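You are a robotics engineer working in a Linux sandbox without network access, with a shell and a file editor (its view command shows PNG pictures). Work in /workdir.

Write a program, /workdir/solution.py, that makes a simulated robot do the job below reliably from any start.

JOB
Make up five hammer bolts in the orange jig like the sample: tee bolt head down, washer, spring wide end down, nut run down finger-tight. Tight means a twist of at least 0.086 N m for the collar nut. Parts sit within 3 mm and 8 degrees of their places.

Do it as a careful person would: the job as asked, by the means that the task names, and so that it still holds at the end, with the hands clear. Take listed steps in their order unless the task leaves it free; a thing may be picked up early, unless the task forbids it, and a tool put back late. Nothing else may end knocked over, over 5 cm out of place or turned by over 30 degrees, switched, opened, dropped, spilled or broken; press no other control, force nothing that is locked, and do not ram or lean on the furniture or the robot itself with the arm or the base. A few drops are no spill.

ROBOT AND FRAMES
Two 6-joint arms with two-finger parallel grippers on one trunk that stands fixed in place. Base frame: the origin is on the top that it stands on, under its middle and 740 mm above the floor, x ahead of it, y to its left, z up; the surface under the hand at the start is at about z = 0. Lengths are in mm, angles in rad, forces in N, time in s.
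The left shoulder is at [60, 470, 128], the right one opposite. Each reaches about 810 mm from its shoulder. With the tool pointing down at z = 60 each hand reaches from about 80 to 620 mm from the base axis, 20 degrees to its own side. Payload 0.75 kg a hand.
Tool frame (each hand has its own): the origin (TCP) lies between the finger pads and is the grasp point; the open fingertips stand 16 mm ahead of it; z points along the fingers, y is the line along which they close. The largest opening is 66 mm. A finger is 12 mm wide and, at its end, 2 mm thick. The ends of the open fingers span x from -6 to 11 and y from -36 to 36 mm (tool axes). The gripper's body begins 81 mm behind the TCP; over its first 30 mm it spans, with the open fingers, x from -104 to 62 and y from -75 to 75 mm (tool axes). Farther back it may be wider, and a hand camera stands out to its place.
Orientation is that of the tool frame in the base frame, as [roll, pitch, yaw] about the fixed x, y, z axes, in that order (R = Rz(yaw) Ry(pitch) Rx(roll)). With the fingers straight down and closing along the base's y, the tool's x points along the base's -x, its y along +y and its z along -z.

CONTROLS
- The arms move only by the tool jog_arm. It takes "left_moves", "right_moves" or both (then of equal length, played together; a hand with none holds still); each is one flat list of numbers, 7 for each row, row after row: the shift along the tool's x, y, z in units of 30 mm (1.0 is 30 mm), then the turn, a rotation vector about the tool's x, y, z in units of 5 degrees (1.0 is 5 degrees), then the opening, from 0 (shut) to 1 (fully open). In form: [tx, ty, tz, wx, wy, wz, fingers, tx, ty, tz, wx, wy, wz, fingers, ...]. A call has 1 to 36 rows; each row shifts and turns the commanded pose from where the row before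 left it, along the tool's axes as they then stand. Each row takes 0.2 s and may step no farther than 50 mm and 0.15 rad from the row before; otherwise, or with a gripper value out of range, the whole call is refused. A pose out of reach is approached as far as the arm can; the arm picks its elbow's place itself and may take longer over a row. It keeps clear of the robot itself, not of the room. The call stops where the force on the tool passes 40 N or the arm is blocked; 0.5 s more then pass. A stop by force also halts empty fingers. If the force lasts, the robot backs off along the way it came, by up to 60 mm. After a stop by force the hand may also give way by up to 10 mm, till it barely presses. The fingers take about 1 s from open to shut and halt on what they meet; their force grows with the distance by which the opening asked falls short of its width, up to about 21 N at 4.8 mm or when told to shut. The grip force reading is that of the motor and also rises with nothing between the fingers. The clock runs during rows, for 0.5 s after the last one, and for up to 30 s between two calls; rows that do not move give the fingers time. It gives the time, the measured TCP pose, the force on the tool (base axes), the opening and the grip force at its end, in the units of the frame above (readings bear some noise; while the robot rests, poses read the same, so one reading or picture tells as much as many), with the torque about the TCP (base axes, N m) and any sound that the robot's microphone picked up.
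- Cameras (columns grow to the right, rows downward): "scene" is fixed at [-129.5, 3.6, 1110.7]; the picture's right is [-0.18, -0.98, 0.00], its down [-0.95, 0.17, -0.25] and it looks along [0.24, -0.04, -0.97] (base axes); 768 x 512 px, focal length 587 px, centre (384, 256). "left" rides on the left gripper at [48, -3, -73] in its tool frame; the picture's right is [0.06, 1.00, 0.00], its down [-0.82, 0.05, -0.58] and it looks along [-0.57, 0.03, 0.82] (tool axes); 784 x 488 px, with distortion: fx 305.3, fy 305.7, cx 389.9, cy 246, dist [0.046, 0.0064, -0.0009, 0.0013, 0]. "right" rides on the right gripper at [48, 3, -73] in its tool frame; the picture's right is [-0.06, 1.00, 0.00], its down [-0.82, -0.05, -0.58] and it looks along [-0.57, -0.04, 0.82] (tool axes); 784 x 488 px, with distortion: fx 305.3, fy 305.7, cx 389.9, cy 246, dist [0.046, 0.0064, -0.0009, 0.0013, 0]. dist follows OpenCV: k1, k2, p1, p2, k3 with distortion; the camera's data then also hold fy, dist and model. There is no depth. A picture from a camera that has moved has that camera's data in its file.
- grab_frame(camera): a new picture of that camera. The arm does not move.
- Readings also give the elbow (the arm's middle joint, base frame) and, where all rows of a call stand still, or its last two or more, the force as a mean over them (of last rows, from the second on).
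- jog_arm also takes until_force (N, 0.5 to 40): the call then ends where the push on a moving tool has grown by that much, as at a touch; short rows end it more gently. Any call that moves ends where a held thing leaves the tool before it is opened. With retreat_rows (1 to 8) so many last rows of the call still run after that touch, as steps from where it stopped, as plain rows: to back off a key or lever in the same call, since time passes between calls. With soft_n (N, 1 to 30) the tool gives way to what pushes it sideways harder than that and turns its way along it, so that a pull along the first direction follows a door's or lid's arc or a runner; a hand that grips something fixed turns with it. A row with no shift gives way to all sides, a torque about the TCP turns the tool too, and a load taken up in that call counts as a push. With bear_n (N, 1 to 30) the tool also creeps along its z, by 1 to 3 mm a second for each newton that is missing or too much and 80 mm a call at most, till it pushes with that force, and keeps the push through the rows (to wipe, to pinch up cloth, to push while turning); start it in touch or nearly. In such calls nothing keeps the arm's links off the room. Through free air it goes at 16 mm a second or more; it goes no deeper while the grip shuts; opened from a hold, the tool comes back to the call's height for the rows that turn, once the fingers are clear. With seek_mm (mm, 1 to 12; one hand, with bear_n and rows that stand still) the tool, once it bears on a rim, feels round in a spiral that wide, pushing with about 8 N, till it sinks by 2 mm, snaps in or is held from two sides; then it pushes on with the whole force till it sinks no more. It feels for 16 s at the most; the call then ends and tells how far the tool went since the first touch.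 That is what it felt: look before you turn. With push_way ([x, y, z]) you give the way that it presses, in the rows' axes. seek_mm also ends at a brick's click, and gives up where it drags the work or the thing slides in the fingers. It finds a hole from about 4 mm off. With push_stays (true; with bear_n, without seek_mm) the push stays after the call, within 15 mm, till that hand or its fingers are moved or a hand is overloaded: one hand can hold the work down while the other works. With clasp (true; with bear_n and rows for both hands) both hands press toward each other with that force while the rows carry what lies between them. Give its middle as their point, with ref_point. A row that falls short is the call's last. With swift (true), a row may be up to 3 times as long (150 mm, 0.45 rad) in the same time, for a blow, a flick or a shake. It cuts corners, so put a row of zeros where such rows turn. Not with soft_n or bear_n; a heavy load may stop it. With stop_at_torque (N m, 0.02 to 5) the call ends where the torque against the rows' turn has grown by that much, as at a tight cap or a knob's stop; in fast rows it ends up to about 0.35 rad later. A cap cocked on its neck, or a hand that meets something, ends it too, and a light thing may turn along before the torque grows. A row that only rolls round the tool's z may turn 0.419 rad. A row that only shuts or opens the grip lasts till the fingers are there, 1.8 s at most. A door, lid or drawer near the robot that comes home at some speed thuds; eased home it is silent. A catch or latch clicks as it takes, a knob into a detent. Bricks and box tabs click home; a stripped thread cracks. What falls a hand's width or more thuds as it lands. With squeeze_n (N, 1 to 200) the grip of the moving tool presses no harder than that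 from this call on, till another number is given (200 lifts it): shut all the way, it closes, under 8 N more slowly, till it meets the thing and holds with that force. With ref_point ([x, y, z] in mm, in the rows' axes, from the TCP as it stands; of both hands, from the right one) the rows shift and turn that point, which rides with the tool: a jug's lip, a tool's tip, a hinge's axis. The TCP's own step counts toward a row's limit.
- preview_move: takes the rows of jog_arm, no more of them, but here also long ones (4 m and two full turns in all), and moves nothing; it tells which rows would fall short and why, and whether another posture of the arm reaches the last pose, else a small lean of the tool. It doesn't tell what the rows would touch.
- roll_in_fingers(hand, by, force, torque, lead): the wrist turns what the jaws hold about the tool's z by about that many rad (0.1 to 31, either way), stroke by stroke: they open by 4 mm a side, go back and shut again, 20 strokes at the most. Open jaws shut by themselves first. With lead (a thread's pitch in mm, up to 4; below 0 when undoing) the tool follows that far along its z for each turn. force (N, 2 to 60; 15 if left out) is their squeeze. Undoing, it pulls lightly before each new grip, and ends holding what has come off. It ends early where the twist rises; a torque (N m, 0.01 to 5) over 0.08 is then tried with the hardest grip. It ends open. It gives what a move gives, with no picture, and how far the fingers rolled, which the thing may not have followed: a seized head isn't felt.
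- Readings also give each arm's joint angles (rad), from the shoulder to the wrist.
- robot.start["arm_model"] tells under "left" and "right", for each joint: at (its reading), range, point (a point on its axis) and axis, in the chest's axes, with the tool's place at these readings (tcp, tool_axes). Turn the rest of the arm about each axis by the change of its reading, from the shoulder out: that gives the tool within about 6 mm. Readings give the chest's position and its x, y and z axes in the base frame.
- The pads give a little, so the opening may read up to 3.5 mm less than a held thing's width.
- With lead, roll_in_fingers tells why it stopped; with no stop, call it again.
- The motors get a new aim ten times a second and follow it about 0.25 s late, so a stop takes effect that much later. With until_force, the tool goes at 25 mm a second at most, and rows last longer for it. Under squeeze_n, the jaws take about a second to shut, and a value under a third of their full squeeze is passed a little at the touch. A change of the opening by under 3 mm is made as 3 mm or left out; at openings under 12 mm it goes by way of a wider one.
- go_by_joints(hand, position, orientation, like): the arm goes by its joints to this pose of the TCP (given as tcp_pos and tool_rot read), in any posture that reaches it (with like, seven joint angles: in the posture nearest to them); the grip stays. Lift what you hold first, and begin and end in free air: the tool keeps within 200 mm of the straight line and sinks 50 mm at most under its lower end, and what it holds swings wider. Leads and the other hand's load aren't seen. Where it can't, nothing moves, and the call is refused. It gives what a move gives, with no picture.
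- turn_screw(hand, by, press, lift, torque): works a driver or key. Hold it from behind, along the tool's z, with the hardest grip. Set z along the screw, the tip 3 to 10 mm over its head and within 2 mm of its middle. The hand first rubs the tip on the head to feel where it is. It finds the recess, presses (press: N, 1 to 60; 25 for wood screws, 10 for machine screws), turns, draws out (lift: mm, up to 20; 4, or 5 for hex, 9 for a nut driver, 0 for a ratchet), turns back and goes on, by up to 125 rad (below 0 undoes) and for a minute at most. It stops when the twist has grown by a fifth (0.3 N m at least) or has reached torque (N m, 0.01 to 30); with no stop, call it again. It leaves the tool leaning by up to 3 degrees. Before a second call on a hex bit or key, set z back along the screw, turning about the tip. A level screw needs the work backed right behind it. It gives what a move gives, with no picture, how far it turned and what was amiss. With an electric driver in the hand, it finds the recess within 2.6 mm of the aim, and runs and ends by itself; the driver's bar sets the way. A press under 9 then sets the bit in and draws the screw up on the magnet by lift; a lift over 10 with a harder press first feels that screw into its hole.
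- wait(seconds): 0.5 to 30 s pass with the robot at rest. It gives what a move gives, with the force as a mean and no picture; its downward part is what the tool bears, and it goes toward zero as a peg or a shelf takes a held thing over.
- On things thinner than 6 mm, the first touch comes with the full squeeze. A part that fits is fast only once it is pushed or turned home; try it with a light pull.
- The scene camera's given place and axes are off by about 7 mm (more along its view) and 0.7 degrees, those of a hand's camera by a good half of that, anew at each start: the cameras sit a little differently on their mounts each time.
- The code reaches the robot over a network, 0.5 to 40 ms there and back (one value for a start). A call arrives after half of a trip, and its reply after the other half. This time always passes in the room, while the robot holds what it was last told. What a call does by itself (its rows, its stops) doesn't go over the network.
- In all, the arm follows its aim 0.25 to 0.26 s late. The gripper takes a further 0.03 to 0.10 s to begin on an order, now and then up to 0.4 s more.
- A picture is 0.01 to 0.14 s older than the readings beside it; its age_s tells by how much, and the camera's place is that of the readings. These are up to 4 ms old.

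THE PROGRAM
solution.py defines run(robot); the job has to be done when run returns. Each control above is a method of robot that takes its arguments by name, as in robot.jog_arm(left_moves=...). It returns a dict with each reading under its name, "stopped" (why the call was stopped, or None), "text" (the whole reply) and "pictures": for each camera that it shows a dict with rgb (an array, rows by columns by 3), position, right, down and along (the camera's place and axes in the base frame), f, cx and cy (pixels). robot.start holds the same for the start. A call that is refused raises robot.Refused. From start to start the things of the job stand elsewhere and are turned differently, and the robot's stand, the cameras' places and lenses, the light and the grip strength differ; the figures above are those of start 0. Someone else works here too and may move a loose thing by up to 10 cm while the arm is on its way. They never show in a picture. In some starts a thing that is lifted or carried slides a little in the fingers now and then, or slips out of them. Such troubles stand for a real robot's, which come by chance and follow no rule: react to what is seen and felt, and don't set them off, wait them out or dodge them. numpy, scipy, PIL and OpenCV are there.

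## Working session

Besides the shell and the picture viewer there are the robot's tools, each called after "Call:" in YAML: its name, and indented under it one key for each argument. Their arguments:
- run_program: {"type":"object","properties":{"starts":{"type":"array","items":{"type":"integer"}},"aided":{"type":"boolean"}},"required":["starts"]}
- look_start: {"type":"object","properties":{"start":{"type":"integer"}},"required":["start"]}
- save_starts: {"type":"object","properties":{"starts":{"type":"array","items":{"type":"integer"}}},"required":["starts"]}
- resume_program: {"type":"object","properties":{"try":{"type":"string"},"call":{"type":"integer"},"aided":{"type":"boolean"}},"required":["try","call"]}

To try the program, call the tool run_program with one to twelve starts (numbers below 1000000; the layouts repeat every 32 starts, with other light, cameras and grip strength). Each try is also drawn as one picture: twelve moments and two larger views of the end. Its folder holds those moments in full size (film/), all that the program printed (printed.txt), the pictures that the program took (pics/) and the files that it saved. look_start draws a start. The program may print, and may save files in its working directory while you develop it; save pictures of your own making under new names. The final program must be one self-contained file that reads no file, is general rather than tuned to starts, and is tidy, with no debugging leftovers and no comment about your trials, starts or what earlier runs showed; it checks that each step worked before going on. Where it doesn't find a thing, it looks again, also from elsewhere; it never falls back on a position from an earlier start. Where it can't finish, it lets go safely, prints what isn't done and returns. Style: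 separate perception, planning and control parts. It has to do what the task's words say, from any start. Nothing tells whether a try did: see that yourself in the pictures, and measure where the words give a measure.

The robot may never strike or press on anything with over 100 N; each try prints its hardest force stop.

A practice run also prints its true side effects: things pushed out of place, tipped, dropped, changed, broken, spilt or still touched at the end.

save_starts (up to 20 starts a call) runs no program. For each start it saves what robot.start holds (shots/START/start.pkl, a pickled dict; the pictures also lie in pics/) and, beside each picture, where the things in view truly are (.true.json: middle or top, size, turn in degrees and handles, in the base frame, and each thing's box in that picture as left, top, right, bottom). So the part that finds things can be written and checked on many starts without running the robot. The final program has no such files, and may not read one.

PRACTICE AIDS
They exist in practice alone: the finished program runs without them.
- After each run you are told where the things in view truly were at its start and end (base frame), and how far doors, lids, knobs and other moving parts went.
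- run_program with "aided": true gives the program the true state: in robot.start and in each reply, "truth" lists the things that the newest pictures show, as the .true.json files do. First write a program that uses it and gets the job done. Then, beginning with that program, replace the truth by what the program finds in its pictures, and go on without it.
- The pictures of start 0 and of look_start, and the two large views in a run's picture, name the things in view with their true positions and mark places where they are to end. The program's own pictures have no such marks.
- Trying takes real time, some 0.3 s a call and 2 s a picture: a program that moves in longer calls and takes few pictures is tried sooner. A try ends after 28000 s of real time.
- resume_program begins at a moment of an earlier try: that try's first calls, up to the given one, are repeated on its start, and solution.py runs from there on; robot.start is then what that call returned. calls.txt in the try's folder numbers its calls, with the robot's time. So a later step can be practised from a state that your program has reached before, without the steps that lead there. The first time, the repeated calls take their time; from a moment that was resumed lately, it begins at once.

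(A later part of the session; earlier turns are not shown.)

Call:
run_program:
  starts: [0,1,3,4,6,7]
  aided: true

```text
start 0: the program ran to its end; ended at 2159 s after 1396 calls; force stops 0; side effects: none; picture: runs/018_start0/film.png
truly, at the start (base frame, mm): tee bolt middle [91.0, 261.0, 26.0], turned -32.0 degrees; wide washer middle [350.0, 345.0, 20.0], turned -90.0 degrees; cone spring middle [172.0, -239.0, 12.0], turned -70.0 degrees; tee bolt middle [215.0, 285.0, 32.0], turned -90.0 degrees; wide washer middle [350.0, 285.0, 20.0], turned -90.0 degrees; cone spring middle [168.0, -316.0, 12.0], turned 15.0 degrees; tee bolt middle [237.0, 94.0, 26.0], turned 165.0 degrees; wide washer middle [350.0, 225.0, 20.0], turned -90.0 degrees; cone spring middle [340.0, -375.0, 12.0], turned 51.0 degrees; tee bolt middle [275.0, 315.0, 32.0], turned -90.0 degrees; wide washer middle [410.0, 315.0, 20.0], turned -90.0 degrees; cone spring middle [288.0, -289.0, 12.0], turned 147.0 degrees; tee bolt middle [275.0, 255.0, 32.0], turned -90.0 degrees; wide washer middle [410.0, 255.0, 20.0], turned -90.0 degrees; cone spring middle [230.0, -262.0, 12.0], turned -172.0 degrees; collar nut middle [381.0, -179.0, 7.0], turned 128.0 degrees
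truly, at the end (base frame, mm): tee bolt middle [311.0, 109.0, 40.0], turned 90.0 degrees; wide washer middle [312.0, -19.0, 27.0], turned -121.0 degrees; cone spring middle [313.0, -21.0, 40.0], turned -92.0 degrees; tee bolt middle [310.0, 45.0, 40.0], turned -90.0 degrees; wide washer middle [310.0, 108.0, 27.0], turned -139.0 degrees; cone spring middle [311.0, -149.0, 40.0], turned 24.0 degrees; tee bolt middle [310.0, -148.0, 40.0], turned 87.0 degrees; wide washer middle [310.0, 45.0, 27.0], turned -104.0 degrees; cone spring middle [310.0, 108.0, 40.0], turned 131.0 degrees; tee bolt middle [310.0, -83.0, 40.0], turned -93.0 degrees; wide washer middle [311.0, -83.0, 27.0], turned 171.0 degrees; cone spring middle [310.0, 44.0, 40.0], turned -178.0 degrees; tee bolt middle [310.0, -20.0, 40.0], turned -93.0 degrees; wide washer middle [310.0, -148.0, 27.0], turned 162.0 degrees; cone spring middle [311.0, -82.0, 40.0], turned -167.0 degrees; collar nut middle [310.0, -20.0, 58.0], turned -107.0 degrees
Setback: the nut is not seen on its bolt.
Setback: the nut does not run down to the spring.
Setback: the left hand does not come up.
Setback: the left hand does not come up.
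Setback: the left hand does not come up.
Setback: the left hand does not come up.
Setback: the left hand does not come up.
Setback: the left hand does not come up.
Setback: the left hand does not come up.
Setback: the left hand does not come up.
Setback: the left hand does not come up.
Setback: the left hand does not come up.
Setback: the left hand does not come up.
Setback: the left hand does not come up.
Setback: the left hand does not come up.
Setback: the left hand does not come up.
Setback: the left hand does not come up.
Setback: the left hand does not come up.
Setback: the left hand does not come up.
Setback: the left hand does not come up.
Setback: the left hand does not come up.
Setback: the left hand does not come up.
Setback: the left hand does not come up.
Setback: the left hand does not come up.
Setback: the left hand does not come up.
Setback: the left hand does not come up.
Setback: the left hand does not come up.
Setback: the left hand does not come up.
Setback: the left hand does not come up.
Setback: the left hand does not come up.
Setback: the left hand does not come up.
Setback: the left hand does not come up.
Setback: the left hand does not come up.
Setback: the left hand does not come up.
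Setback: the left hand does not come up.
Setback: the left hand does not come up.
Setback: the left hand does not come up.
Setback: the left hand does not come up.
Setback: the left hand does not come up.
Setback: the left hand does not come up.
Setback: the left hand does not come up.
Giving up: the left arm finds no clear way.
Not done: pocket 4 lacks its nut.
Not done: the nut in pocket 5 is not tight.
calls 1396 cpu 194 wall 1203

start 1: the program ran to its end; ended at 1145 s after 604 calls; force stops 0; side effects: none; picture: runs/018_start1/film.png
truly, at the start (base frame, mm): tee bolt middle [215.0, 345.0, 32.0], turned -90.0 degrees; wide washer middle [350.0, 345.0, 20.0], turned -90.0 degrees; cone spring middle [158.0, -212.0, 12.0], turned -68.0 degrees; tee bolt middle [215.0, 285.0, 32.0], turned -90.0 degrees; wide washer middle [350.0, 285.0, 20.0], turned -90.0 degrees; cone spring middle [151.0, -293.0, 12.0], turned 4.0 degrees; tee bolt middle [215.0, 225.0, 32.0], turned -90.0 degrees; wide washer middle [350.0, 225.0, 20.0], turned -90.0 degrees; cone spring middle [193.0, -407.0, 12.0], turned 20.0 degrees; tee bolt middle [275.0, 315.0, 32.0], turned -90.0 degrees; wide washer middle [410.0, 315.0, 20.0], turned -90.0 degrees; cone spring middle [240.0, -286.0, 12.0], turned 129.0 degrees; tee bolt middle [152.0, 204.0, 26.0], turned -166.0 degrees; wide washer middle [410.0, 255.0, 20.0], turned -90.0 degrees; cone spring middle [336.0, -242.0, 12.0], turned -166.0 degrees; collar nut middle [427.0, -138.0, 7.0], turned -94.0 degrees
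truly, at the end (base frame, mm): tee bolt middle [310.0, -20.0, 40.0], turned 90.0 degrees; wide washer middle [310.0, -20.0, 27.0], turned -136.0 degrees; cone spring middle [310.0, -84.0, 40.0], turned -69.0 degrees; tee bolt middle [310.0, 45.0, 40.0], turned -90.0 degrees; wide washer middle [310.0, 108.0, 27.0], turned -126.0 degrees; cone spring middle [310.0, -149.0, 40.0], turned 4.0 degrees; tee bolt middle [310.0, -149.0, 40.0], turned -92.0 degrees; wide washer middle [310.0, 44.0, 27.0], turned -121.0 degrees; cone spring middle [308.0, 109.0, 40.0], turned 106.0 degrees; tee bolt middle [310.0, -84.0, 40.0], turned -92.0 degrees; wide washer middle [310.0, -83.0, 27.0], turned -118.0 degrees; cone spring middle [310.0, -21.0, 40.0], turned 150.0 degrees; tee bolt middle [310.0, 108.0, 40.0], turned -92.0 degrees; wide washer middle [311.0, -148.0, 27.0], turned 168.0 degrees; cone spring middle [311.0, 43.0, 40.0], turned -153.0 degrees; collar nut middle [427.0, -138.0, 7.0], turned -94.0 degrees
Setback: the nut does not sink on to the bolt's tip.
Setback: the fingers did not close on the nut's flats.
Setback: the right hand does not come up.
Setback: the right hand does not come up.
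Setback: the right hand does not come up.
Setback: the right hand does not come up.
Setback: the right hand does not come up.
Setback: the right hand does not come up.
Setback: the right hand does not come up.
Setback: the right hand does not come up.
Setback: the right hand does not come up.
Setback: the right hand does not come up.
Setback: the right hand does not come up.
Setback: the right hand does not come up.
Setback: the right hand does not come up.
Setback: the right hand does not come up.
Setback: the right hand does not come up.
Setback: the right hand does not come up.
Setback: the right hand does not come up.
Setback: the right hand does not come up.
Setback: the right hand does not come up.
Setback: the right hand does not come up.
Setback: the right hand does not come up.
Setback: the right hand does not come up.
Setback: the right hand does not come up.
Setback: the right hand does not come up.
Setback: the right hand does not come up.
Setback: the right hand does not come up.
Setback: the right hand does not come up.
Setback: the right hand does not come up.
Setback: the right hand does not come up.
Setback: the right hand does not come up.
Setback: the right hand does not come up.
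Setback: the right hand does not come up.
Setback: the right hand does not come up.
Setback: the right hand does not come up.
Setback: the right hand does not come up.
Setback: the right hand does not come up.
Setback: the right hand does not come up.
Setback: the right hand does not come up.
Setback: the right hand does not come up.
Giving up: the right arm finds no clear way.
Not done: the nut in pocket 1 is not tight.
Not done: pocket 2 lacks its nut.
Not done: pocket 3 lacks its nut.
Not done: pocket 4 lacks its nut.
Not done: pocket 5 lacks its nut.
calls 604 cpu 120 wall 639

start 3: the program ran to its end; ended at 2127 s after 1356 calls; force stops 0; side effects: none; picture: runs/018_start3/film.png
truly, at the start (base frame, mm): tee bolt middle [223.0, 411.0, 26.0], turned -150.0 degrees; wide washer middle [350.0, 345.0, 20.0], turned -90.0 degrees; cone spring middle [209.0, -195.0, 12.0], turned -111.0 degrees; tee bolt middle [215.0, 285.0, 32.0], turned -90.0 degrees; wide washer middle [350.0, 285.0, 20.0], turned -90.0 degrees; cone spring middle [122.0, -322.0, 12.0], turned -5.0 degrees; tee bolt middle [215.0, 225.0, 32.0], turned -90.0 degrees; wide washer middle [350.0, 225.0, 20.0], turned -90.0 degrees; cone spring middle [331.0, -426.0, 12.0], turned 33.0 degrees; tee bolt middle [275.0, 315.0, 32.0], turned -90.0 degrees; wide washer middle [410.0, 315.0, 20.0], turned -90.0 degrees; cone spring middle [192.0, -274.0, 12.0], turned 111.0 degrees; wide washer middle [410.0, 255.0, 20.0], turned -90.0 degrees; cone spring middle [280.0, -344.0, 12.0], turned -151.0 degrees; collar nut middle [344.0, -261.0, 7.0], turned 98.0 degrees; collar nut middle [411.0, -190.0, 7.0], turned 74.0 degrees
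truly, at the end (base frame, mm): tee bolt middle [310.0, -84.0, 40.0], turned 87.0 degrees; wide washer middle [310.0, -20.0, 27.0], turned -138.0 degrees; cone spring middle [310.0, -20.0, 40.0], turned -108.0 degrees; tee bolt middle [310.0, 44.0, 40.0], turned -90.0 degrees; wide washer middle [310.0, 108.0, 27.0], turned -130.0 degrees; cone spring middle [311.0, -84.0, 40.0], turned -3.0 degrees; tee bolt middle [310.0, -20.0, 40.0], turned -93.0 degrees; wide washer middle [310.0, 44.0, 27.0], turned -98.0 degrees; cone spring middle [310.0, 109.0, 40.0], turned 128.0 degrees; tee bolt middle [310.0, -148.0, 40.0], turned 87.0 degrees; wide washer middle [311.0, -148.0, 27.0], turned -173.0 degrees; cone spring middle [310.0, -148.0, 40.0], turned 125.0 degrees; tee bolt middle [310.0, 109.0, 40.0], turned -89.0 degrees; wide washer middle [310.0, -85.0, 27.0], turned -138.0 degrees; cone spring middle [309.0, 44.0, 40.0], turned -115.0 degrees; collar nut middle [310.0, -84.0, 58.0], turned -111.0 degrees
Setback: the bolt does not go down.
Setback: the nut is not seen on its bolt.
Setback: the nut does not run down to the spring.
Setback: the left hand does not come up.
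Setback: the left hand does not come up.
Setback: the left hand does not come up.
Setback: the left hand does not come up.
Setback: the left hand does not come up.
Setback: the left hand does not come up.
Setback: the left hand does not come up.
Setback: the left hand does not come up.
Setback: the left hand does not come up.
Setback: the left hand does not come up.
Setback: the left hand does not come up.
Setback: the left hand does not come up.
Setback: the left hand does not come up.
Setback: the left hand does not come up.
Setback: the left hand does not come up.
Setback: the left hand does not come up.
Setback: the left hand does not come up.
Setback: the left hand does not come up.
Setback: the left hand does not come up.
Setback: the left hand does not come up.
Setback: the left hand does not come up.
Setback: the left hand does not come up.
Setback: the left hand does not come up.
Setback: the left hand does not come up.
Setback: the left hand does not come up.
Setback: the left hand does not come up.
Setback: the left hand does not come up.
Setback: the left hand does not come up.
Setback: the left hand does not come up.
Setback: the left hand does not come up.
Setback: the left hand does not come up.
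Setback: the left hand does not come up.
Setback: the left hand does not come up.
Setback: the left hand does not come up.
Setback: the left hand does not come up.
Setback: the left hand does not come up.
Setback: the left hand does not come up.
Setback: the left hand does not come up.
Giving up: the left arm finds no clear way.
Not done: pocket 4 lacks its nut.
Not done: the nut in pocket 5 is not tight.
calls 1356 cpu 181 wall 1170

start 4: the program ran to its end; ended at 1634 s after 993 calls; force stops 0; side effects: none; picture: runs/018_start4/film.png
truly, at the start (base frame, mm): tee bolt middle [215.0, 345.0, 32.0], turned -90.0 degrees; wide washer middle [350.0, 345.0, 20.0], turned -90.0 degrees; cone spring middle [127.0, -153.0, 12.0], turned -119.0 degrees; tee bolt middle [215.0, 285.0, 32.0], turned -90.0 degrees; wide washer middle [350.0, 285.0, 20.0], turned -90.0 degrees; cone spring middle [180.0, -310.0, 12.0], turned -45.0 degrees; tee bolt middle [93.0, 145.0, 26.0], turned 125.0 degrees; wide washer middle [350.0, 225.0, 20.0], turned -90.0 degrees; cone spring middle [235.0, -499.0, 12.0], turned 36.0 degrees; tee bolt middle [106.0, 310.0, 26.0], turned 95.0 degrees; wide washer middle [410.0, 315.0, 20.0], turned -90.0 degrees; cone spring middle [294.0, -288.0, 12.0], turned 132.0 degrees; tee bolt middle [275.0, 255.0, 32.0], turned -90.0 degrees; wide washer middle [410.0, 255.0, 20.0], turned -90.0 degrees; cone spring middle [180.0, -368.0, 12.0], turned -180.0 degrees; collar nut middle [343.0, -222.0, 7.0], turned 105.0 degrees
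truly, at the end (base frame, mm): tee bolt middle [310.0, 44.0, 40.0], turned -91.0 degrees; wide washer middle [311.0, -148.0, 27.0], turned 172.0 degrees; cone spring middle [310.0, -19.0, 40.0], turned -119.0 degrees; tee bolt middle [310.0, 109.0, 40.0], turned -91.0 degrees; wide washer middle [310.0, 43.0, 27.0], turned -135.0 degrees; cone spring middle [310.0, -150.0, 40.0], turned -59.0 degrees; tee bolt middle [310.0, -83.0, 40.0], turned 88.0 degrees; wide washer middle [310.0, -20.0, 27.0], turned -104.0 degrees; cone spring middle [312.0, 109.0, 40.0], turned 151.0 degrees; tee bolt middle [310.0, -148.0, 40.0], turned 87.0 degrees; wide washer middle [311.0, 109.0, 27.0], turned -145.0 degrees; cone spring middle [310.0, -84.0, 40.0], turned 155.0 degrees; tee bolt middle [310.0, -20.0, 40.0], turned -89.0 degrees; wide washer middle [310.0, -84.0, 27.0], turned -135.0 degrees; cone spring middle [310.0, 44.0, 40.0], turned -164.0 degrees; collar nut middle [310.0, -148.0, 58.0], turned -120.0 degrees
Setback: the bolt is not seen in its seat.
Setback: the hand does not get down to a spring.
Setback: the nut has slid in the fingers.
Setback: the nut does not run down to the spring.
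Setback: the left hand does not come up.
Setback: the left hand does not come up.
Setback: the left hand does not come up.
Setback: the left hand does not come up.
Setback: the left hand does not come up.
Setback: the left hand does not come up.
Setback: the left hand does not come up.
Setback: the left hand does not come up.
Setback: the left hand does not come up.
Setback: the left hand does not come up.
Setback: the left hand does not come up.
Setback: the left hand does not come up.
Setback: the left hand does not come up.
Setback: the left hand does not come up.
Setback: the left hand does not come up.
Setback: the left hand does not come up.
Setback: the left hand does not come up.
Setback: the left hand does not come up.
Setback: the left hand does not come up.
Setback: the left hand does not come up.
Setback: the left hand does not come up.
Setback: the left hand does not come up.
Setback: the left hand does not come up.
Setback: the left hand does not come up.
Setback: the left hand does not come up.
Setback: the left hand does not come up.
Setback: the left hand does not come up.
Setback: the left hand does not come up.
Setback: the left hand does not come up.
Setback: the left hand does not come up.
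Setback: the left hand does not come up.
Setback: the left hand does not come up.
Setback: the left hand does not come up.
Setback: the left hand does not come up.
Setback: the left hand does not come up.
Setback: the left hand does not come up.
Setback: the left hand does not come up.
Giving up: the left arm finds no clear way.
Not done: pocket 2 lacks its nut.
Not done: pocket 3 lacks its nut.
Not done: pocket 4 lacks its nut.
Not done: the nut in pocket 5 is not tight.
calls 993 cpu 195 wall 950

start 6: the program ran to its end; ended at 1993 s after 1068 calls; force stops 0; side effects: none; picture: runs/018_start6/film.png
truly, at the start (base frame, mm): tee bolt middle [215.0, 345.0, 32.0], turned -90.0 degrees; wide washer middle [350.0, 345.0, 20.0], turned -90.0 degrees; cone spring middle [148.0, -176.0, 12.0], turned -84.0 degrees; tee bolt middle [215.0, 285.0, 32.0], turned -90.0 degrees; wide washer middle [350.0, 285.0, 20.0], turned -90.0 degrees; cone spring middle [171.0, -296.0, 12.0], turned -37.0 degrees; tee bolt middle [215.0, 225.0, 32.0], turned -90.0 degrees; wide washer middle [350.0, 225.0, 20.0], turned -90.0 degrees; cone spring middle [195.0, -372.0, 12.0], turned 20.0 degrees; tee bolt middle [94.0, 319.0, 26.0], turned 129.0 degrees; wide washer middle [410.0, 315.0, 20.0], turned -90.0 degrees; cone spring middle [376.0, -212.0, 12.0], turned 115.0 degrees; tee bolt middle [62.0, 234.0, 26.0], turned -57.0 degrees; wide washer middle [410.0, 255.0, 20.0], turned -90.0 degrees; cone spring middle [297.0, -282.0, 12.0], turned -169.0 degrees; collar nut middle [240.0, -197.0, 7.0], turned 108.0 degrees
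truly, at the end (base frame, mm): tee bolt middle [310.0, 44.0, 40.0], turned -88.0 degrees; wide washer middle [310.0, 44.0, 27.0], turned -117.0 degrees; cone spring middle [310.0, -84.0, 40.0], turned -109.0 degrees; tee bolt middle [310.0, -84.0, 40.0], turned -93.0 degrees; wide washer middle [309.0, 108.0, 27.0], turned -123.0 degrees; cone spring middle [309.0, -148.0, 40.0], turned -34.0 degrees; tee bolt middle [310.0, -20.0, 40.0], turned -89.0 degrees; wide washer middle [309.0, -149.0, 27.0], turned -145.0 degrees; cone spring middle [310.0, 108.0, 40.0], turned 55.0 degrees; tee bolt middle [310.0, -148.0, 40.0], turned 87.0 degrees; wide washer middle [310.0, -20.0, 27.0], turned -119.0 degrees; cone spring middle [309.0, -21.0, 40.0], turned 166.0 degrees; tee bolt middle [310.0, 108.0, 40.0], turned -88.0 degrees; wide washer middle [310.0, -84.0, 27.0], turned -139.0 degrees; cone spring middle [310.0, 45.0, 40.0], turned -121.0 degrees; collar nut middle [240.0, -197.0, 7.0], turned 108.0 degrees
Setback: the left arm was stopped on its way.
Setback: the left arm finds no clear way.
Setback: the bolt does not go down.
Setback: the washer does not come over its place.
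Setback: the spring has gone from between the fingers.
Setback: the spring has gone from between the fingers.
Setback: the nut does not sink on to the bolt's tip.
Setback: the fingers did not close on the nut's flats.
Setback: the fingers did not close on the nut's flats.
Setback: the fingers did not close on the nut's flats.
Setback: the fingers did not close on the nut's flats.
Setback: the fingers did not close on the nut's flats.
Setback: the fingers did not close on the nut's flats.
Setback: the fingers did not close on the nut's flats.
Setback: the fingers did not close on the nut's flats.
Setback: the fingers did not close on the nut's flats.
Setback: the fingers did not close on the nut's flats.
Setback: the fingers did not close on the nut's flats.
Not done: the nut in pocket 3 is not tight.
Not done: pocket 4 lacks its nut.
Not done: pocket 5 lacks its nut.
calls 1068 cpu 223 wall 1075

start 7: the program ran to its end; ended at 1480 s after 769 calls; force stops 0; side effects: none; picture: runs/018_start7/film.png
truly, at the start (base frame, mm): tee bolt middle [1.0, 269.0, 26.0], turned 142.0 degrees; wide washer middle [350.0, 345.0, 20.0], turned -90.0 degrees; cone spring middle [120.0, -210.0, 12.0], turned -115.0 degrees; tee bolt middle [215.0, 285.0, 32.0], turned -90.0 degrees; wide washer middle [350.0, 285.0, 20.0], turned -90.0 degrees; cone spring middle [174.0, -301.0, 12.0], turned -16.0 degrees; tee bolt middle [144.0, 104.0, 26.0], turned 66.0 degrees; wide washer middle [350.0, 225.0, 20.0], turned -90.0 degrees; cone spring middle [193.0, -364.0, 12.0], turned 75.0 degrees; tee bolt middle [153.0, 239.0, 26.0], turned 10.0 degrees; wide washer middle [410.0, 315.0, 20.0], turned -90.0 degrees; cone spring middle [234.0, -245.0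, 12.0], turned 83.0 degrees; tee bolt middle [275.0, 255.0, 32.0], turned -90.0 degrees; wide washer middle [410.0, 255.0, 20.0], turned -90.0 degrees; cone spring middle [320.0, -398.0, 12.0], turned -138.0 degrees; collar nut middle [409.0, -289.0, 7.0], turned 99.0 degrees
truly, at the end (base frame, mm): tee bolt middle [310.0, 44.0, 40.0], turned 90.0 degrees; wide washer middle [311.0, -19.0, 27.0], turned -117.0 degrees; cone spring middle [311.0, -85.0, 40.0], turned -132.0 degrees; tee bolt middle [310.0, -19.0, 40.0], turned -88.0 degrees; wide washer middle [310.0, 108.0, 27.0], turned -131.0 degrees; cone spring middle [309.0, -150.0, 40.0], turned -26.0 degrees; tee bolt middle [310.0, -149.0, 40.0], turned 87.0 degrees; wide washer middle [309.0, 44.0, 27.0], turned -105.0 degrees; cone spring middle [312.0, 43.0, 40.0], turned 73.0 degrees; tee bolt middle [310.0, 108.0, 40.0], turned 89.0 degrees; wide washer middle [309.0, -150.0, 27.0], turned -55.0 degrees; cone spring middle [310.0, -20.0, 40.0], turned 98.0 degrees; tee bolt middle [310.0, -85.0, 40.0], turned -93.0 degrees; wide washer middle [310.0, -85.0, 27.0], turned -136.0 degrees; cone spring middle [310.0, 107.0, 40.0], turned -127.0 degrees; collar nut middle [129.0, 55.0, 7.0], turned 150.0 degrees
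Setback: the spring has gone from between the fingers.
Setback: the nut does not sink on to the bolt's tip.
Setback: the fingers did not close on the nut's flats.
Setback: the right hand does not come up.
Setback: the right hand does not come up.
Setback: the right hand does not come up.
Setback: the right hand does not come up.
Setback: the right hand does not come up.
Setback: the right hand does not come up.
Setback: the right hand does not come up.
Setback: the right hand does not come up.
Setback: the right hand does not come up.
Setback: the right hand does not come up.
Setback: the right hand does not come up.
Setback: the right hand does not come up.
Setback: the right hand does not come up.
Setback: the right hand does not come up.
Setback: the right hand does not come up.
Setback: the right hand does not come up.
Setback: the right hand does not come up.
Setback: the right hand does not come up.
Setback: the right hand does not come up.
Setback: the right hand does not come up.
Setback: the right hand does not come up.
Setback: the right hand does not come up.
Setback: the right hand does not come up.
Setback: the right hand does not come up.
Setback: the right hand does not come up.
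Setback: the right hand does not come up.
Setback: the right hand does not come up.
Setback: the right hand does not come up.
Setback: the right hand does not come up.
Setback: the right hand does not come up.
Setback: the right hand does not come up.
Setback: the right hand does not come up.
Setback: the right hand does not come up.
Setback: the right hand does not come up.
Setback: the right hand does not come up.
Setback: the right hand does not come up.
Setback: the right hand does not come up.
Setback: the right hand does not come up.
Giving up: the right arm finds no clear way.
Not done: the nut in pocket 3 is not tight.
Not done: pocket 4 lacks its nut.
Not done: pocket 5 lacks its nut.
calls 769 cpu 164 wall 839
```

```bash
cd /workdir; ls; wc -l src/*.py; ls runs | tail -12
```

```text
build.py
dev
pics
runs
shots
solution.py
src
start0
tmp
  136 src/a_geometry.py
  186 src/b_pictures.py
  206 src/c_landmarks.py
  195 src/d_shapes.py
   83 src/d_tfixtures.py
  227 src/d_zparts.py
  167 src/e_planning.py
  168 src/e_zmoves.py
  204 src/f_control.py
  168 src/g_bench.py
  239 src/h_handling.py
  152 src/i_job.py
 2131 total
014_start3
015_start0
015_start1
016_start0
016_start3
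017_start0
018_start0
018_start1
018_start3
018_start4
018_start6
018_start7
```

```bash
cd /workdir; cat src/f_control.py src/g_bench.py
```

```text
# =============================================================================
# Control: one arm
# =============================================================================

class Setback(Exception):
    """A step did not work out."""


class Lost(Setback):
    """A part is not where it was thought to be."""


class Arm:
    """Moves one arm to poses in the world frame and looks through its camera."""

    DEAD_BAND = np.array([2.7, 14.5, 5.0, 1.0, 3.0, 4.5]) * 1e-3
    USUAL_SAG = np.array([0.7, 6.5, 1.0, -3.0, -1.0, 2.5]) * 1e-3
    ROWS_PER_CALL = 36

    def __init__(self, robot, side):
        self.robot, self.side, self.reading = robot, side, robot.start
        self.outward = 1 if side == "left" else -1
        self.chain = Chain(robot.start["arm_model"][side], robot.start["chest position"])
        self.model = Calibration(self.chain, inverse(self.read_pose) @ View(robot.start["pictures"][side]).given)
        self.command = self.read_pose
        self.opening = self.fingers = self.grip_gap = FULL_OPENING
        self.held = None
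        self.gains = None
        self.sag = self.USUAL_SAG
        self.failed_at = []

    def read(self, name):
        return self.reading[f"{self.side}_{name}"]

    @property
    def read_pose(self):
        return frame(self.read("tcp_pos"), Rotation.from_euler("xyz", self.read("tool_rot")).as_matrix())

    @property
    def joints(self):
        return self.chain.sharpen(np.array(self.read("joint angles"))[Chain.MOVING], self.read_pose)

    @property
    def pose(self):
        return self.model.tool(self.joints)

    @property
    def gap(self):
        return self.read("gripper_width")

    @property
    def twist(self):
        """The torque against a clockwise roll of the hand, with the wrist's friction."""
        return -np.dot(self.read("torque"), self.read_pose[:3, 2])

    def distance(self, pose):
        return length(pose[:3, 3] - self.pose[:3, 3])

    def check_grip(self):
        if self.held and (self.gap < 0.6 * self.grip_gap or "left the tool" in (self.reading["stopped"] or "")):
            name, self.held = self.held.kind.name, None
            raise Lost(f"a {name} slipped out of the fingers")

    def look(self, tag=None):
        """A picture, placed in the world, with the joints and the tool's pose at that moment."""
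        view = View(self.robot.grab_frame(camera=self.side)["pictures"][self.side])
        view.joints = self.joints
        view.free = past_fingers(view, self.model.seat, self.gap)
        if self.gains is None:
            self.gains = np.float32(white_balance(view))
        view.gains = self.gains
        return self.place(view)

    def place(self, view):
        view.tool = self.model.tool(view.joints)
        view.pose = view.tool @ self.model.seat
        return view

    def rows(self, commands):
        """The rows for these commanded poses, none too long; the fingers move first."""
        rows = [np.zeros(6)] if self.opening != self.fingers else []
        for command in commands:
            step = difference(inverse(self.command) @ command, np.eye(4))
            most = 0.41 if length(step[:5]) < 1e-7 else 0.145
            count = int(max(length(step[:3]) / 48, length(step[3:]) / most)) + 1
            origin = self.command
            for share in np.arange(1, count + 1) / count:
                pose = origin @ nudged(np.eye(4), share * step)
                rows.append(difference(inverse(self.command) @ pose, np.eye(4)))
                self.command = pose
        self.fingers = self.opening
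        return rows

    def moves(self, rows):
        """The argument that gives the robot these rows."""
        rows = [[*row[:3] / 30, *row[3:] / (5 * DEGREE), self.opening / FULL_OPENING] for row in rows]
        return {f"{self.side}_moves": np.round(rows, 6).ravel().tolist()}

    def jog(self, commands, **options):
        """Plays commanded poses, one a row. Returns why the arm stopped short, or None."""
        rows = self.rows(commands)
        for first in range(0, len(rows), self.ROWS_PER_CALL):
            self.reading = self.robot.jog_arm(**self.moves(rows[first:first + self.ROWS_PER_CALL]), **options)
            if self.reading["stopped"]:
                self.command = self.read_pose
                return self.reading["stopped"]
            if "out of reach" in self.reading["text"]:
                self.command = self.chain.pose(self.joints - self.sag)
                return "out of reach"
        return None

    def allows(self, pose):
        """Whether the robot would bring the hand down to the pose, and has not failed there before."""
        if any(length(difference(pose, other) / [8, 8, 8, 0.2, 0.2, 0.2]) < 1 for other in self.failed_at):
            return False
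        if length((pose[:3, 3] - self.model.shoulder)[:2]) > 260:
            return True
        start, goal = self.joints, joints_at(self.model, pose) - self.sag
        poses = [shifted(self.chain.pose(start + share * (goal - start)), (60 + 90 * np.sin(np.pi * share)) * Z)
                 for share in np.arange(1, 7) / 6]
        poses += [shifted(self.chain.pose(goal), height * Z) for height in (25, -4)]
        rows = [difference(inverse(a) @ b, np.eye(4)) for a, b in zip([self.command] + poses, poses)]
        try:
            short = re.search(r"fall short: row ([\d, ]+)", self.robot.preview_move(**self.moves(rows))["text"])
        except self.robot.Refused:
            return True
        return not short or str(len(rows)) not in re.findall(r"\d+", short[1])

    def restart(self):
        """Makes the commanded pose known again, in free air."""
        joints = self.joints - self.sag
        self.command = self.chain.pose(joints)
        self.reading = self.robot.go_by_joints(
            hand=self.side, position=self.command[:3, 3].tolist(), like=np.insert(joints, 2, 0).tolist(),
            orientation=Rotation.from_matrix(self.command[:3, :3]).as_euler("xyz").tolist())

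    def follow(self, path, free=True, **options):
        """Leads the joints along a path, commanding ahead of it by their friction and sag."""
        path = np.array(path)
        ways = np.clip(np.diff(path, axis=0, prepend=[self.joints]) / 7e-4, -1, 1)
        if len(path) > 2:
            ways[-1] = np.clip((path[-1] - path[-3]) / 7e-4, -1, 1)
        aims = list(path - self.sag + ways * self.DEAD_BAND)
        aims += [aims[-1], path[-1] - self.sag] if free else []
        stop = self.jog([self.chain.pose(aim) for aim in aims], **options)
        self.check_grip()
        if free and not stop:
            learnt = self.sag + 0.4 * np.clip(self.joints - path[-1], -0.01, 0.01)
            self.sag = self.USUAL_SAG + np.clip(learnt - self.USUAL_SAG, -0.014, 0.014)
        return stop

    def go(self, pose, pace=12, **options):
        """Moves the short way to a pose nearby."""
        path = joint_path(self.model, self.joints, pose, pace)
        if path is None:
            raise Setback(f"a pose is beyond the {self.side} arm's reach")
        return self.follow(path, **options)

    def travel(self, pose, blocks):
        """Moves to a pose through free air, past the obstacles."""
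        balls = hand_balls(max(self.gap, self.opening), self.held)
        for _ in range(2):
            path = Space(self.model, blocks).route(self.joints, pose, balls, pace=20 if self.held else 28)
            if path is None:
                raise Setback(f"the {self.side} arm finds no clear way")
            if self.follow(path):
                self.restart()
            if self.distance(pose) < 10:
                return
            self.restart()
        raise Setback(f"the {self.side} arm was stopped on its way")

    def settle(self, pose, across=0.6, upright=1.0, tries=6):
        """Corrects the pose until the tool stands within so many millimetres of it."""
        for _ in range(tries):
            miss = difference(pose, self.pose)
            if length(miss[:2]) < across and abs(miss[2]) < upright and length(miss[3:]) < 0.8 * DEGREE:
                return True
            joints = self.model.joints_for(pose, self.joints)
            if joints is None or self.follow([joints]):
                break
        return False

    def press(self, pose, depth):
        """Lowers the tool from just over the pose until it bears lightly on what is there."""
        joints = self.model.joints_for(shifted(pose, -depth * Z), self.joints)
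        return "out of reach" if joints is None else self.follow([(joints + self.joints) / 2, joints], free=False)

    def roll(self, angle, pace=0.4, **options):
        """Turns the hand about its own axis."""
        count = int(np.ceil(abs(angle) / pace))
        shares = np.arange(1, count + 1) / count
        return self.jog([self.command @ frame(rotation=turn(share * angle * Z)) for share in shares], **options)

    def rest(self):
        self.reading = self.robot.wait(seconds=0.5)
        return self

    def set_opening(self, opening):
        self.opening = opening
        self.jog([self.command])
        return self.gap


# =============================================================================
# Control: getting to know the bench
# =============================================================================

# Views of the jig: distance along it, range, heading, lean along it and lean across it.
CALIBRATION_VIEWS = ((90, 260, -0.35, 0, 0), (110, 210, 0.35, 0, 0), (90, 240, 0, -0.45, 0),
                     (110, 210, -0.3, 0, -0.3), (100, 220, 0, 0, 0.35), (120, 200, -1.1, 0, 0),
                     (120, 220, -2.0, -0.2, 0), (100, 210, -2.9, 0, 0), (150, 300, -1.2, -0.6, 0),
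                     (40, 190, 0, 0, 0))
SURVEY_HEADINGS = (0.0, -0.35, 0.35, 0.0, -0.9)


class Bench:
    """Both arms and what is known of the things round them."""

    def __init__(self, robot):
        self.robot = robot
        self.arms = [Arm(robot, "left"), Arm(robot, "right")]
        self.fixtures = None
        self.loose = []
        self.stacks = [[] for _ in POCKETS]
        self.tight = set()
        self.unsure = set()
        self.stale = True
        self.surveys = self.setbacks = 0
        self.active = None

    def obstacles(self, without=None):
        """All that stands on the bench, but for one part and the pegs or rails round it."""
        parts = [part for part in self.loose + sum(self.stacks, []) if part is not without]
        racks = [np.r_[rack[:-1], RACK_PLATE] if without and outside(rack, without.middle) < 0 else rack
                 for rack in self.fixtures.racks]
        return (robot_blocks([arm.model for arm in self.arms]) + racks + self.fixtures.stands
                + [obstacle for part in parts for obstacle in blocks_of(part)])

    def blocks(self, arm):
        """The obstacles for travel; a bolt may have been stood anywhere."""
        anywhere = post(arm.model.shoulder, 900, BOLT.height)
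        return [anywhere] + (self.obstacles() if self.fixtures else robot_blocks([arm.model]))

    def space(self, arm):
        return Space(arm.model, self.blocks(arm))

    def nearest_arms(self, place):
        return sorted(self.arms, key=lambda arm: length(arm.model.shoulder - place))

    def park(self, arm):
        arm.travel(arm.model.base @ frame([290, arm.outward * 440, 210], upright(0)), self.blocks(arm))

    def use(self, arm):
        """Gives the bench to this arm."""
        if self.active not in (None, arm):
            self.park(self.active)
        self.active = arm

    def view_of(self, arm, target, distance, rotation, tag=None):
        """A picture of the target, or None if the camera can't be taken there."""
        pose = self.space(arm).viewpoint(target, distance, rotation)
        if pose is None:
            return None
        self.use(arm)
        arm.opening = FULL_OPENING
        arm.travel(pose, self.blocks(arm))
        return arm.look(tag)

    def sight_jig(self, arm, view):
        """Improves the arm's calibration by the jig in this picture."""
        doubt = arm.model.doubt(view.joints, np.clip(view.eye, -JIG_HALF[1], JIG_HALF[1]) * Y)
        empty = [pocket for pocket, stack in zip(POCKETS, self.stacks) if not stack]
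        found = fit_jig(view, empty, 2.5 * doubt * view.focal[0] / view.eye[2] + 6)
        if found:
            arm.model.add(view.joints, *found)
            arm.place(view)
        return bool(found)

    def sight_fingers(self, arm, view, reach):
        found = fit_fingers(view, arm.model.seat, arm.gap, reach)
        if found:
            arm.model.add(None, *found)
            view.free = past_fingers(view, arm.model.seat, arm.gap)
            arm.place(view)
        return bool(found)

    def find_jig(self, arm, guesses):
        """Looks at the guesses (poses in the base frame) until the whole jig is in one picture."""
        guesses = list(guesses)
        for _ in range(12):
            if not guesses:
                break
            arm.model.anchor(guesses.pop(0))
            view = self.view_of(arm, arm.outward * 70 * Y, 340, upright(0))
            if view is None or not self.sight_fingers(arm, view, 10):
                continue
            view.pose = inverse(arm.model.base) @ view.pose
            patch = orange_patch(view)
            if patch is None:
                continue
            if patch[1] < 1.7 * JIG_HALF[1]:
                guesses.insert(1 if length(difference(patch[0], inverse(arm.model.base))[:3]) < 25 else 0, patch[0])
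                continue
            arm.model.anchor(patch[0])
            if self.sight_fingers(arm, view, 10) and self.sight_jig(arm, view):
                return
        raise Setback("the jig was not found")

    def calibrate(self):
        for arm in self.arms:
            arm.restart()
            self.park(arm)
        patch = orange_patch(View(self.robot.grab_frame(camera="scene")["pictures"]["scene"]))
        guesses = ([patch[0]] if patch else []) + [frame([x, 0, 0]) for x in (300, 200, 400, 250, 350)]
        for arm in self.arms:
            self.use(arm)
            self.find_jig(arm, guesses)
            guesses.insert(0, inverse(arm.model.base))
            sightings = 0
            for index, (along, distance, heading, lean_along, lean_across) in enumerate(CALIBRATION_VIEWS):
                rotation = turn([arm.outward * lean_along, lean_across, 0]) @ upright(arm.outward * heading)
                view = self.view_of(arm, arm.outward * along * Y, distance, rotation)
                sightings += view is not None and self.sight_jig(arm, view)
                if view is not None and index < 3:
                    self.sight_fingers(arm, view, 0)
            if sightings < 5:
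                raise Setback(f"the {arm.side} camera sees too little of the jig")

    def sweep(self, arm, heading):
        """Pictures that cover the arm's half of the bench."""
        base = arm.model.base
        for x, lean in ((-20, 0.3), (90, 0.15), (200, 0), (310, 0), (420, 0), (530, -0.15)):
            rotation = base[:3, :3] @ turn(lean * Y) @ upright(heading)
            view = self.view_of(arm, carry(base, [x, arm.outward * 240, 0]), 330, rotation)
            if view is not None:
                yield view

    def may_hold_parts(self, place):
        """Whether a loose part can lie at this place of the bench."""
        x, y, _ = carry(inverse(self.arms[0].model.base), place)
        robot = robot_blocks([arm.model for arm in self.arms])
        return (-70 < x < 660 and abs(y) < 560 and not self.fixtures.holds_sample(place)
                and all(outside(obstacle, place) > 0 for obstacle in robot)
                and all(length((place - pocket)[:2]) > 30 for pocket, stack in zip(POCKETS, self.stacks) if stack))

    def survey(self):
        """Looks over the whole bench for the loose parts, each time from other sides."""
        heading = SURVEY_HEADINGS[self.surveys % len(SURVEY_HEADINGS)]
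        arms = sorted(self.arms, key=lambda arm: arm is not self.active)
        views = [view for arm in arms for view in self.sweep(arm, arm.outward * heading)]
        self.fixtures = self.fixtures or find_fixtures(views)
        self.loose = find_parts(views, self.fixtures, self.may_hold_parts)
        note("SURVEY", *[f"{p.kind.name[0]}{p.score:.2f}" + ("" if p.upright else f"/{p.tilt / DEGREE:.0f}") for p in self.loose])
        self.surveys += 1
        self.stale = False

    def inspect(self, index):
        """Looks at what a pocket holds."""
        pocket = POCKETS[index]
        arm = self.nearest_arms(pocket)[0]
        view = self.view_of(arm, pocket + 40 * Z, 150, upright(bearing(pocket - arm.model.shoulder)), "stack")
        if view is None:
            raise Setback("a pocket can't be looked at")
        self.sight_jig(arm, view)
        stack = read_stack(view, pocket)
        note("STACK", index, len(self.stacks[index]), len(stack))
        self.stale |= len(stack) < len(self.stacks[index])
        self.stacks[index] = stack
        self.unsure.discard(index)
```

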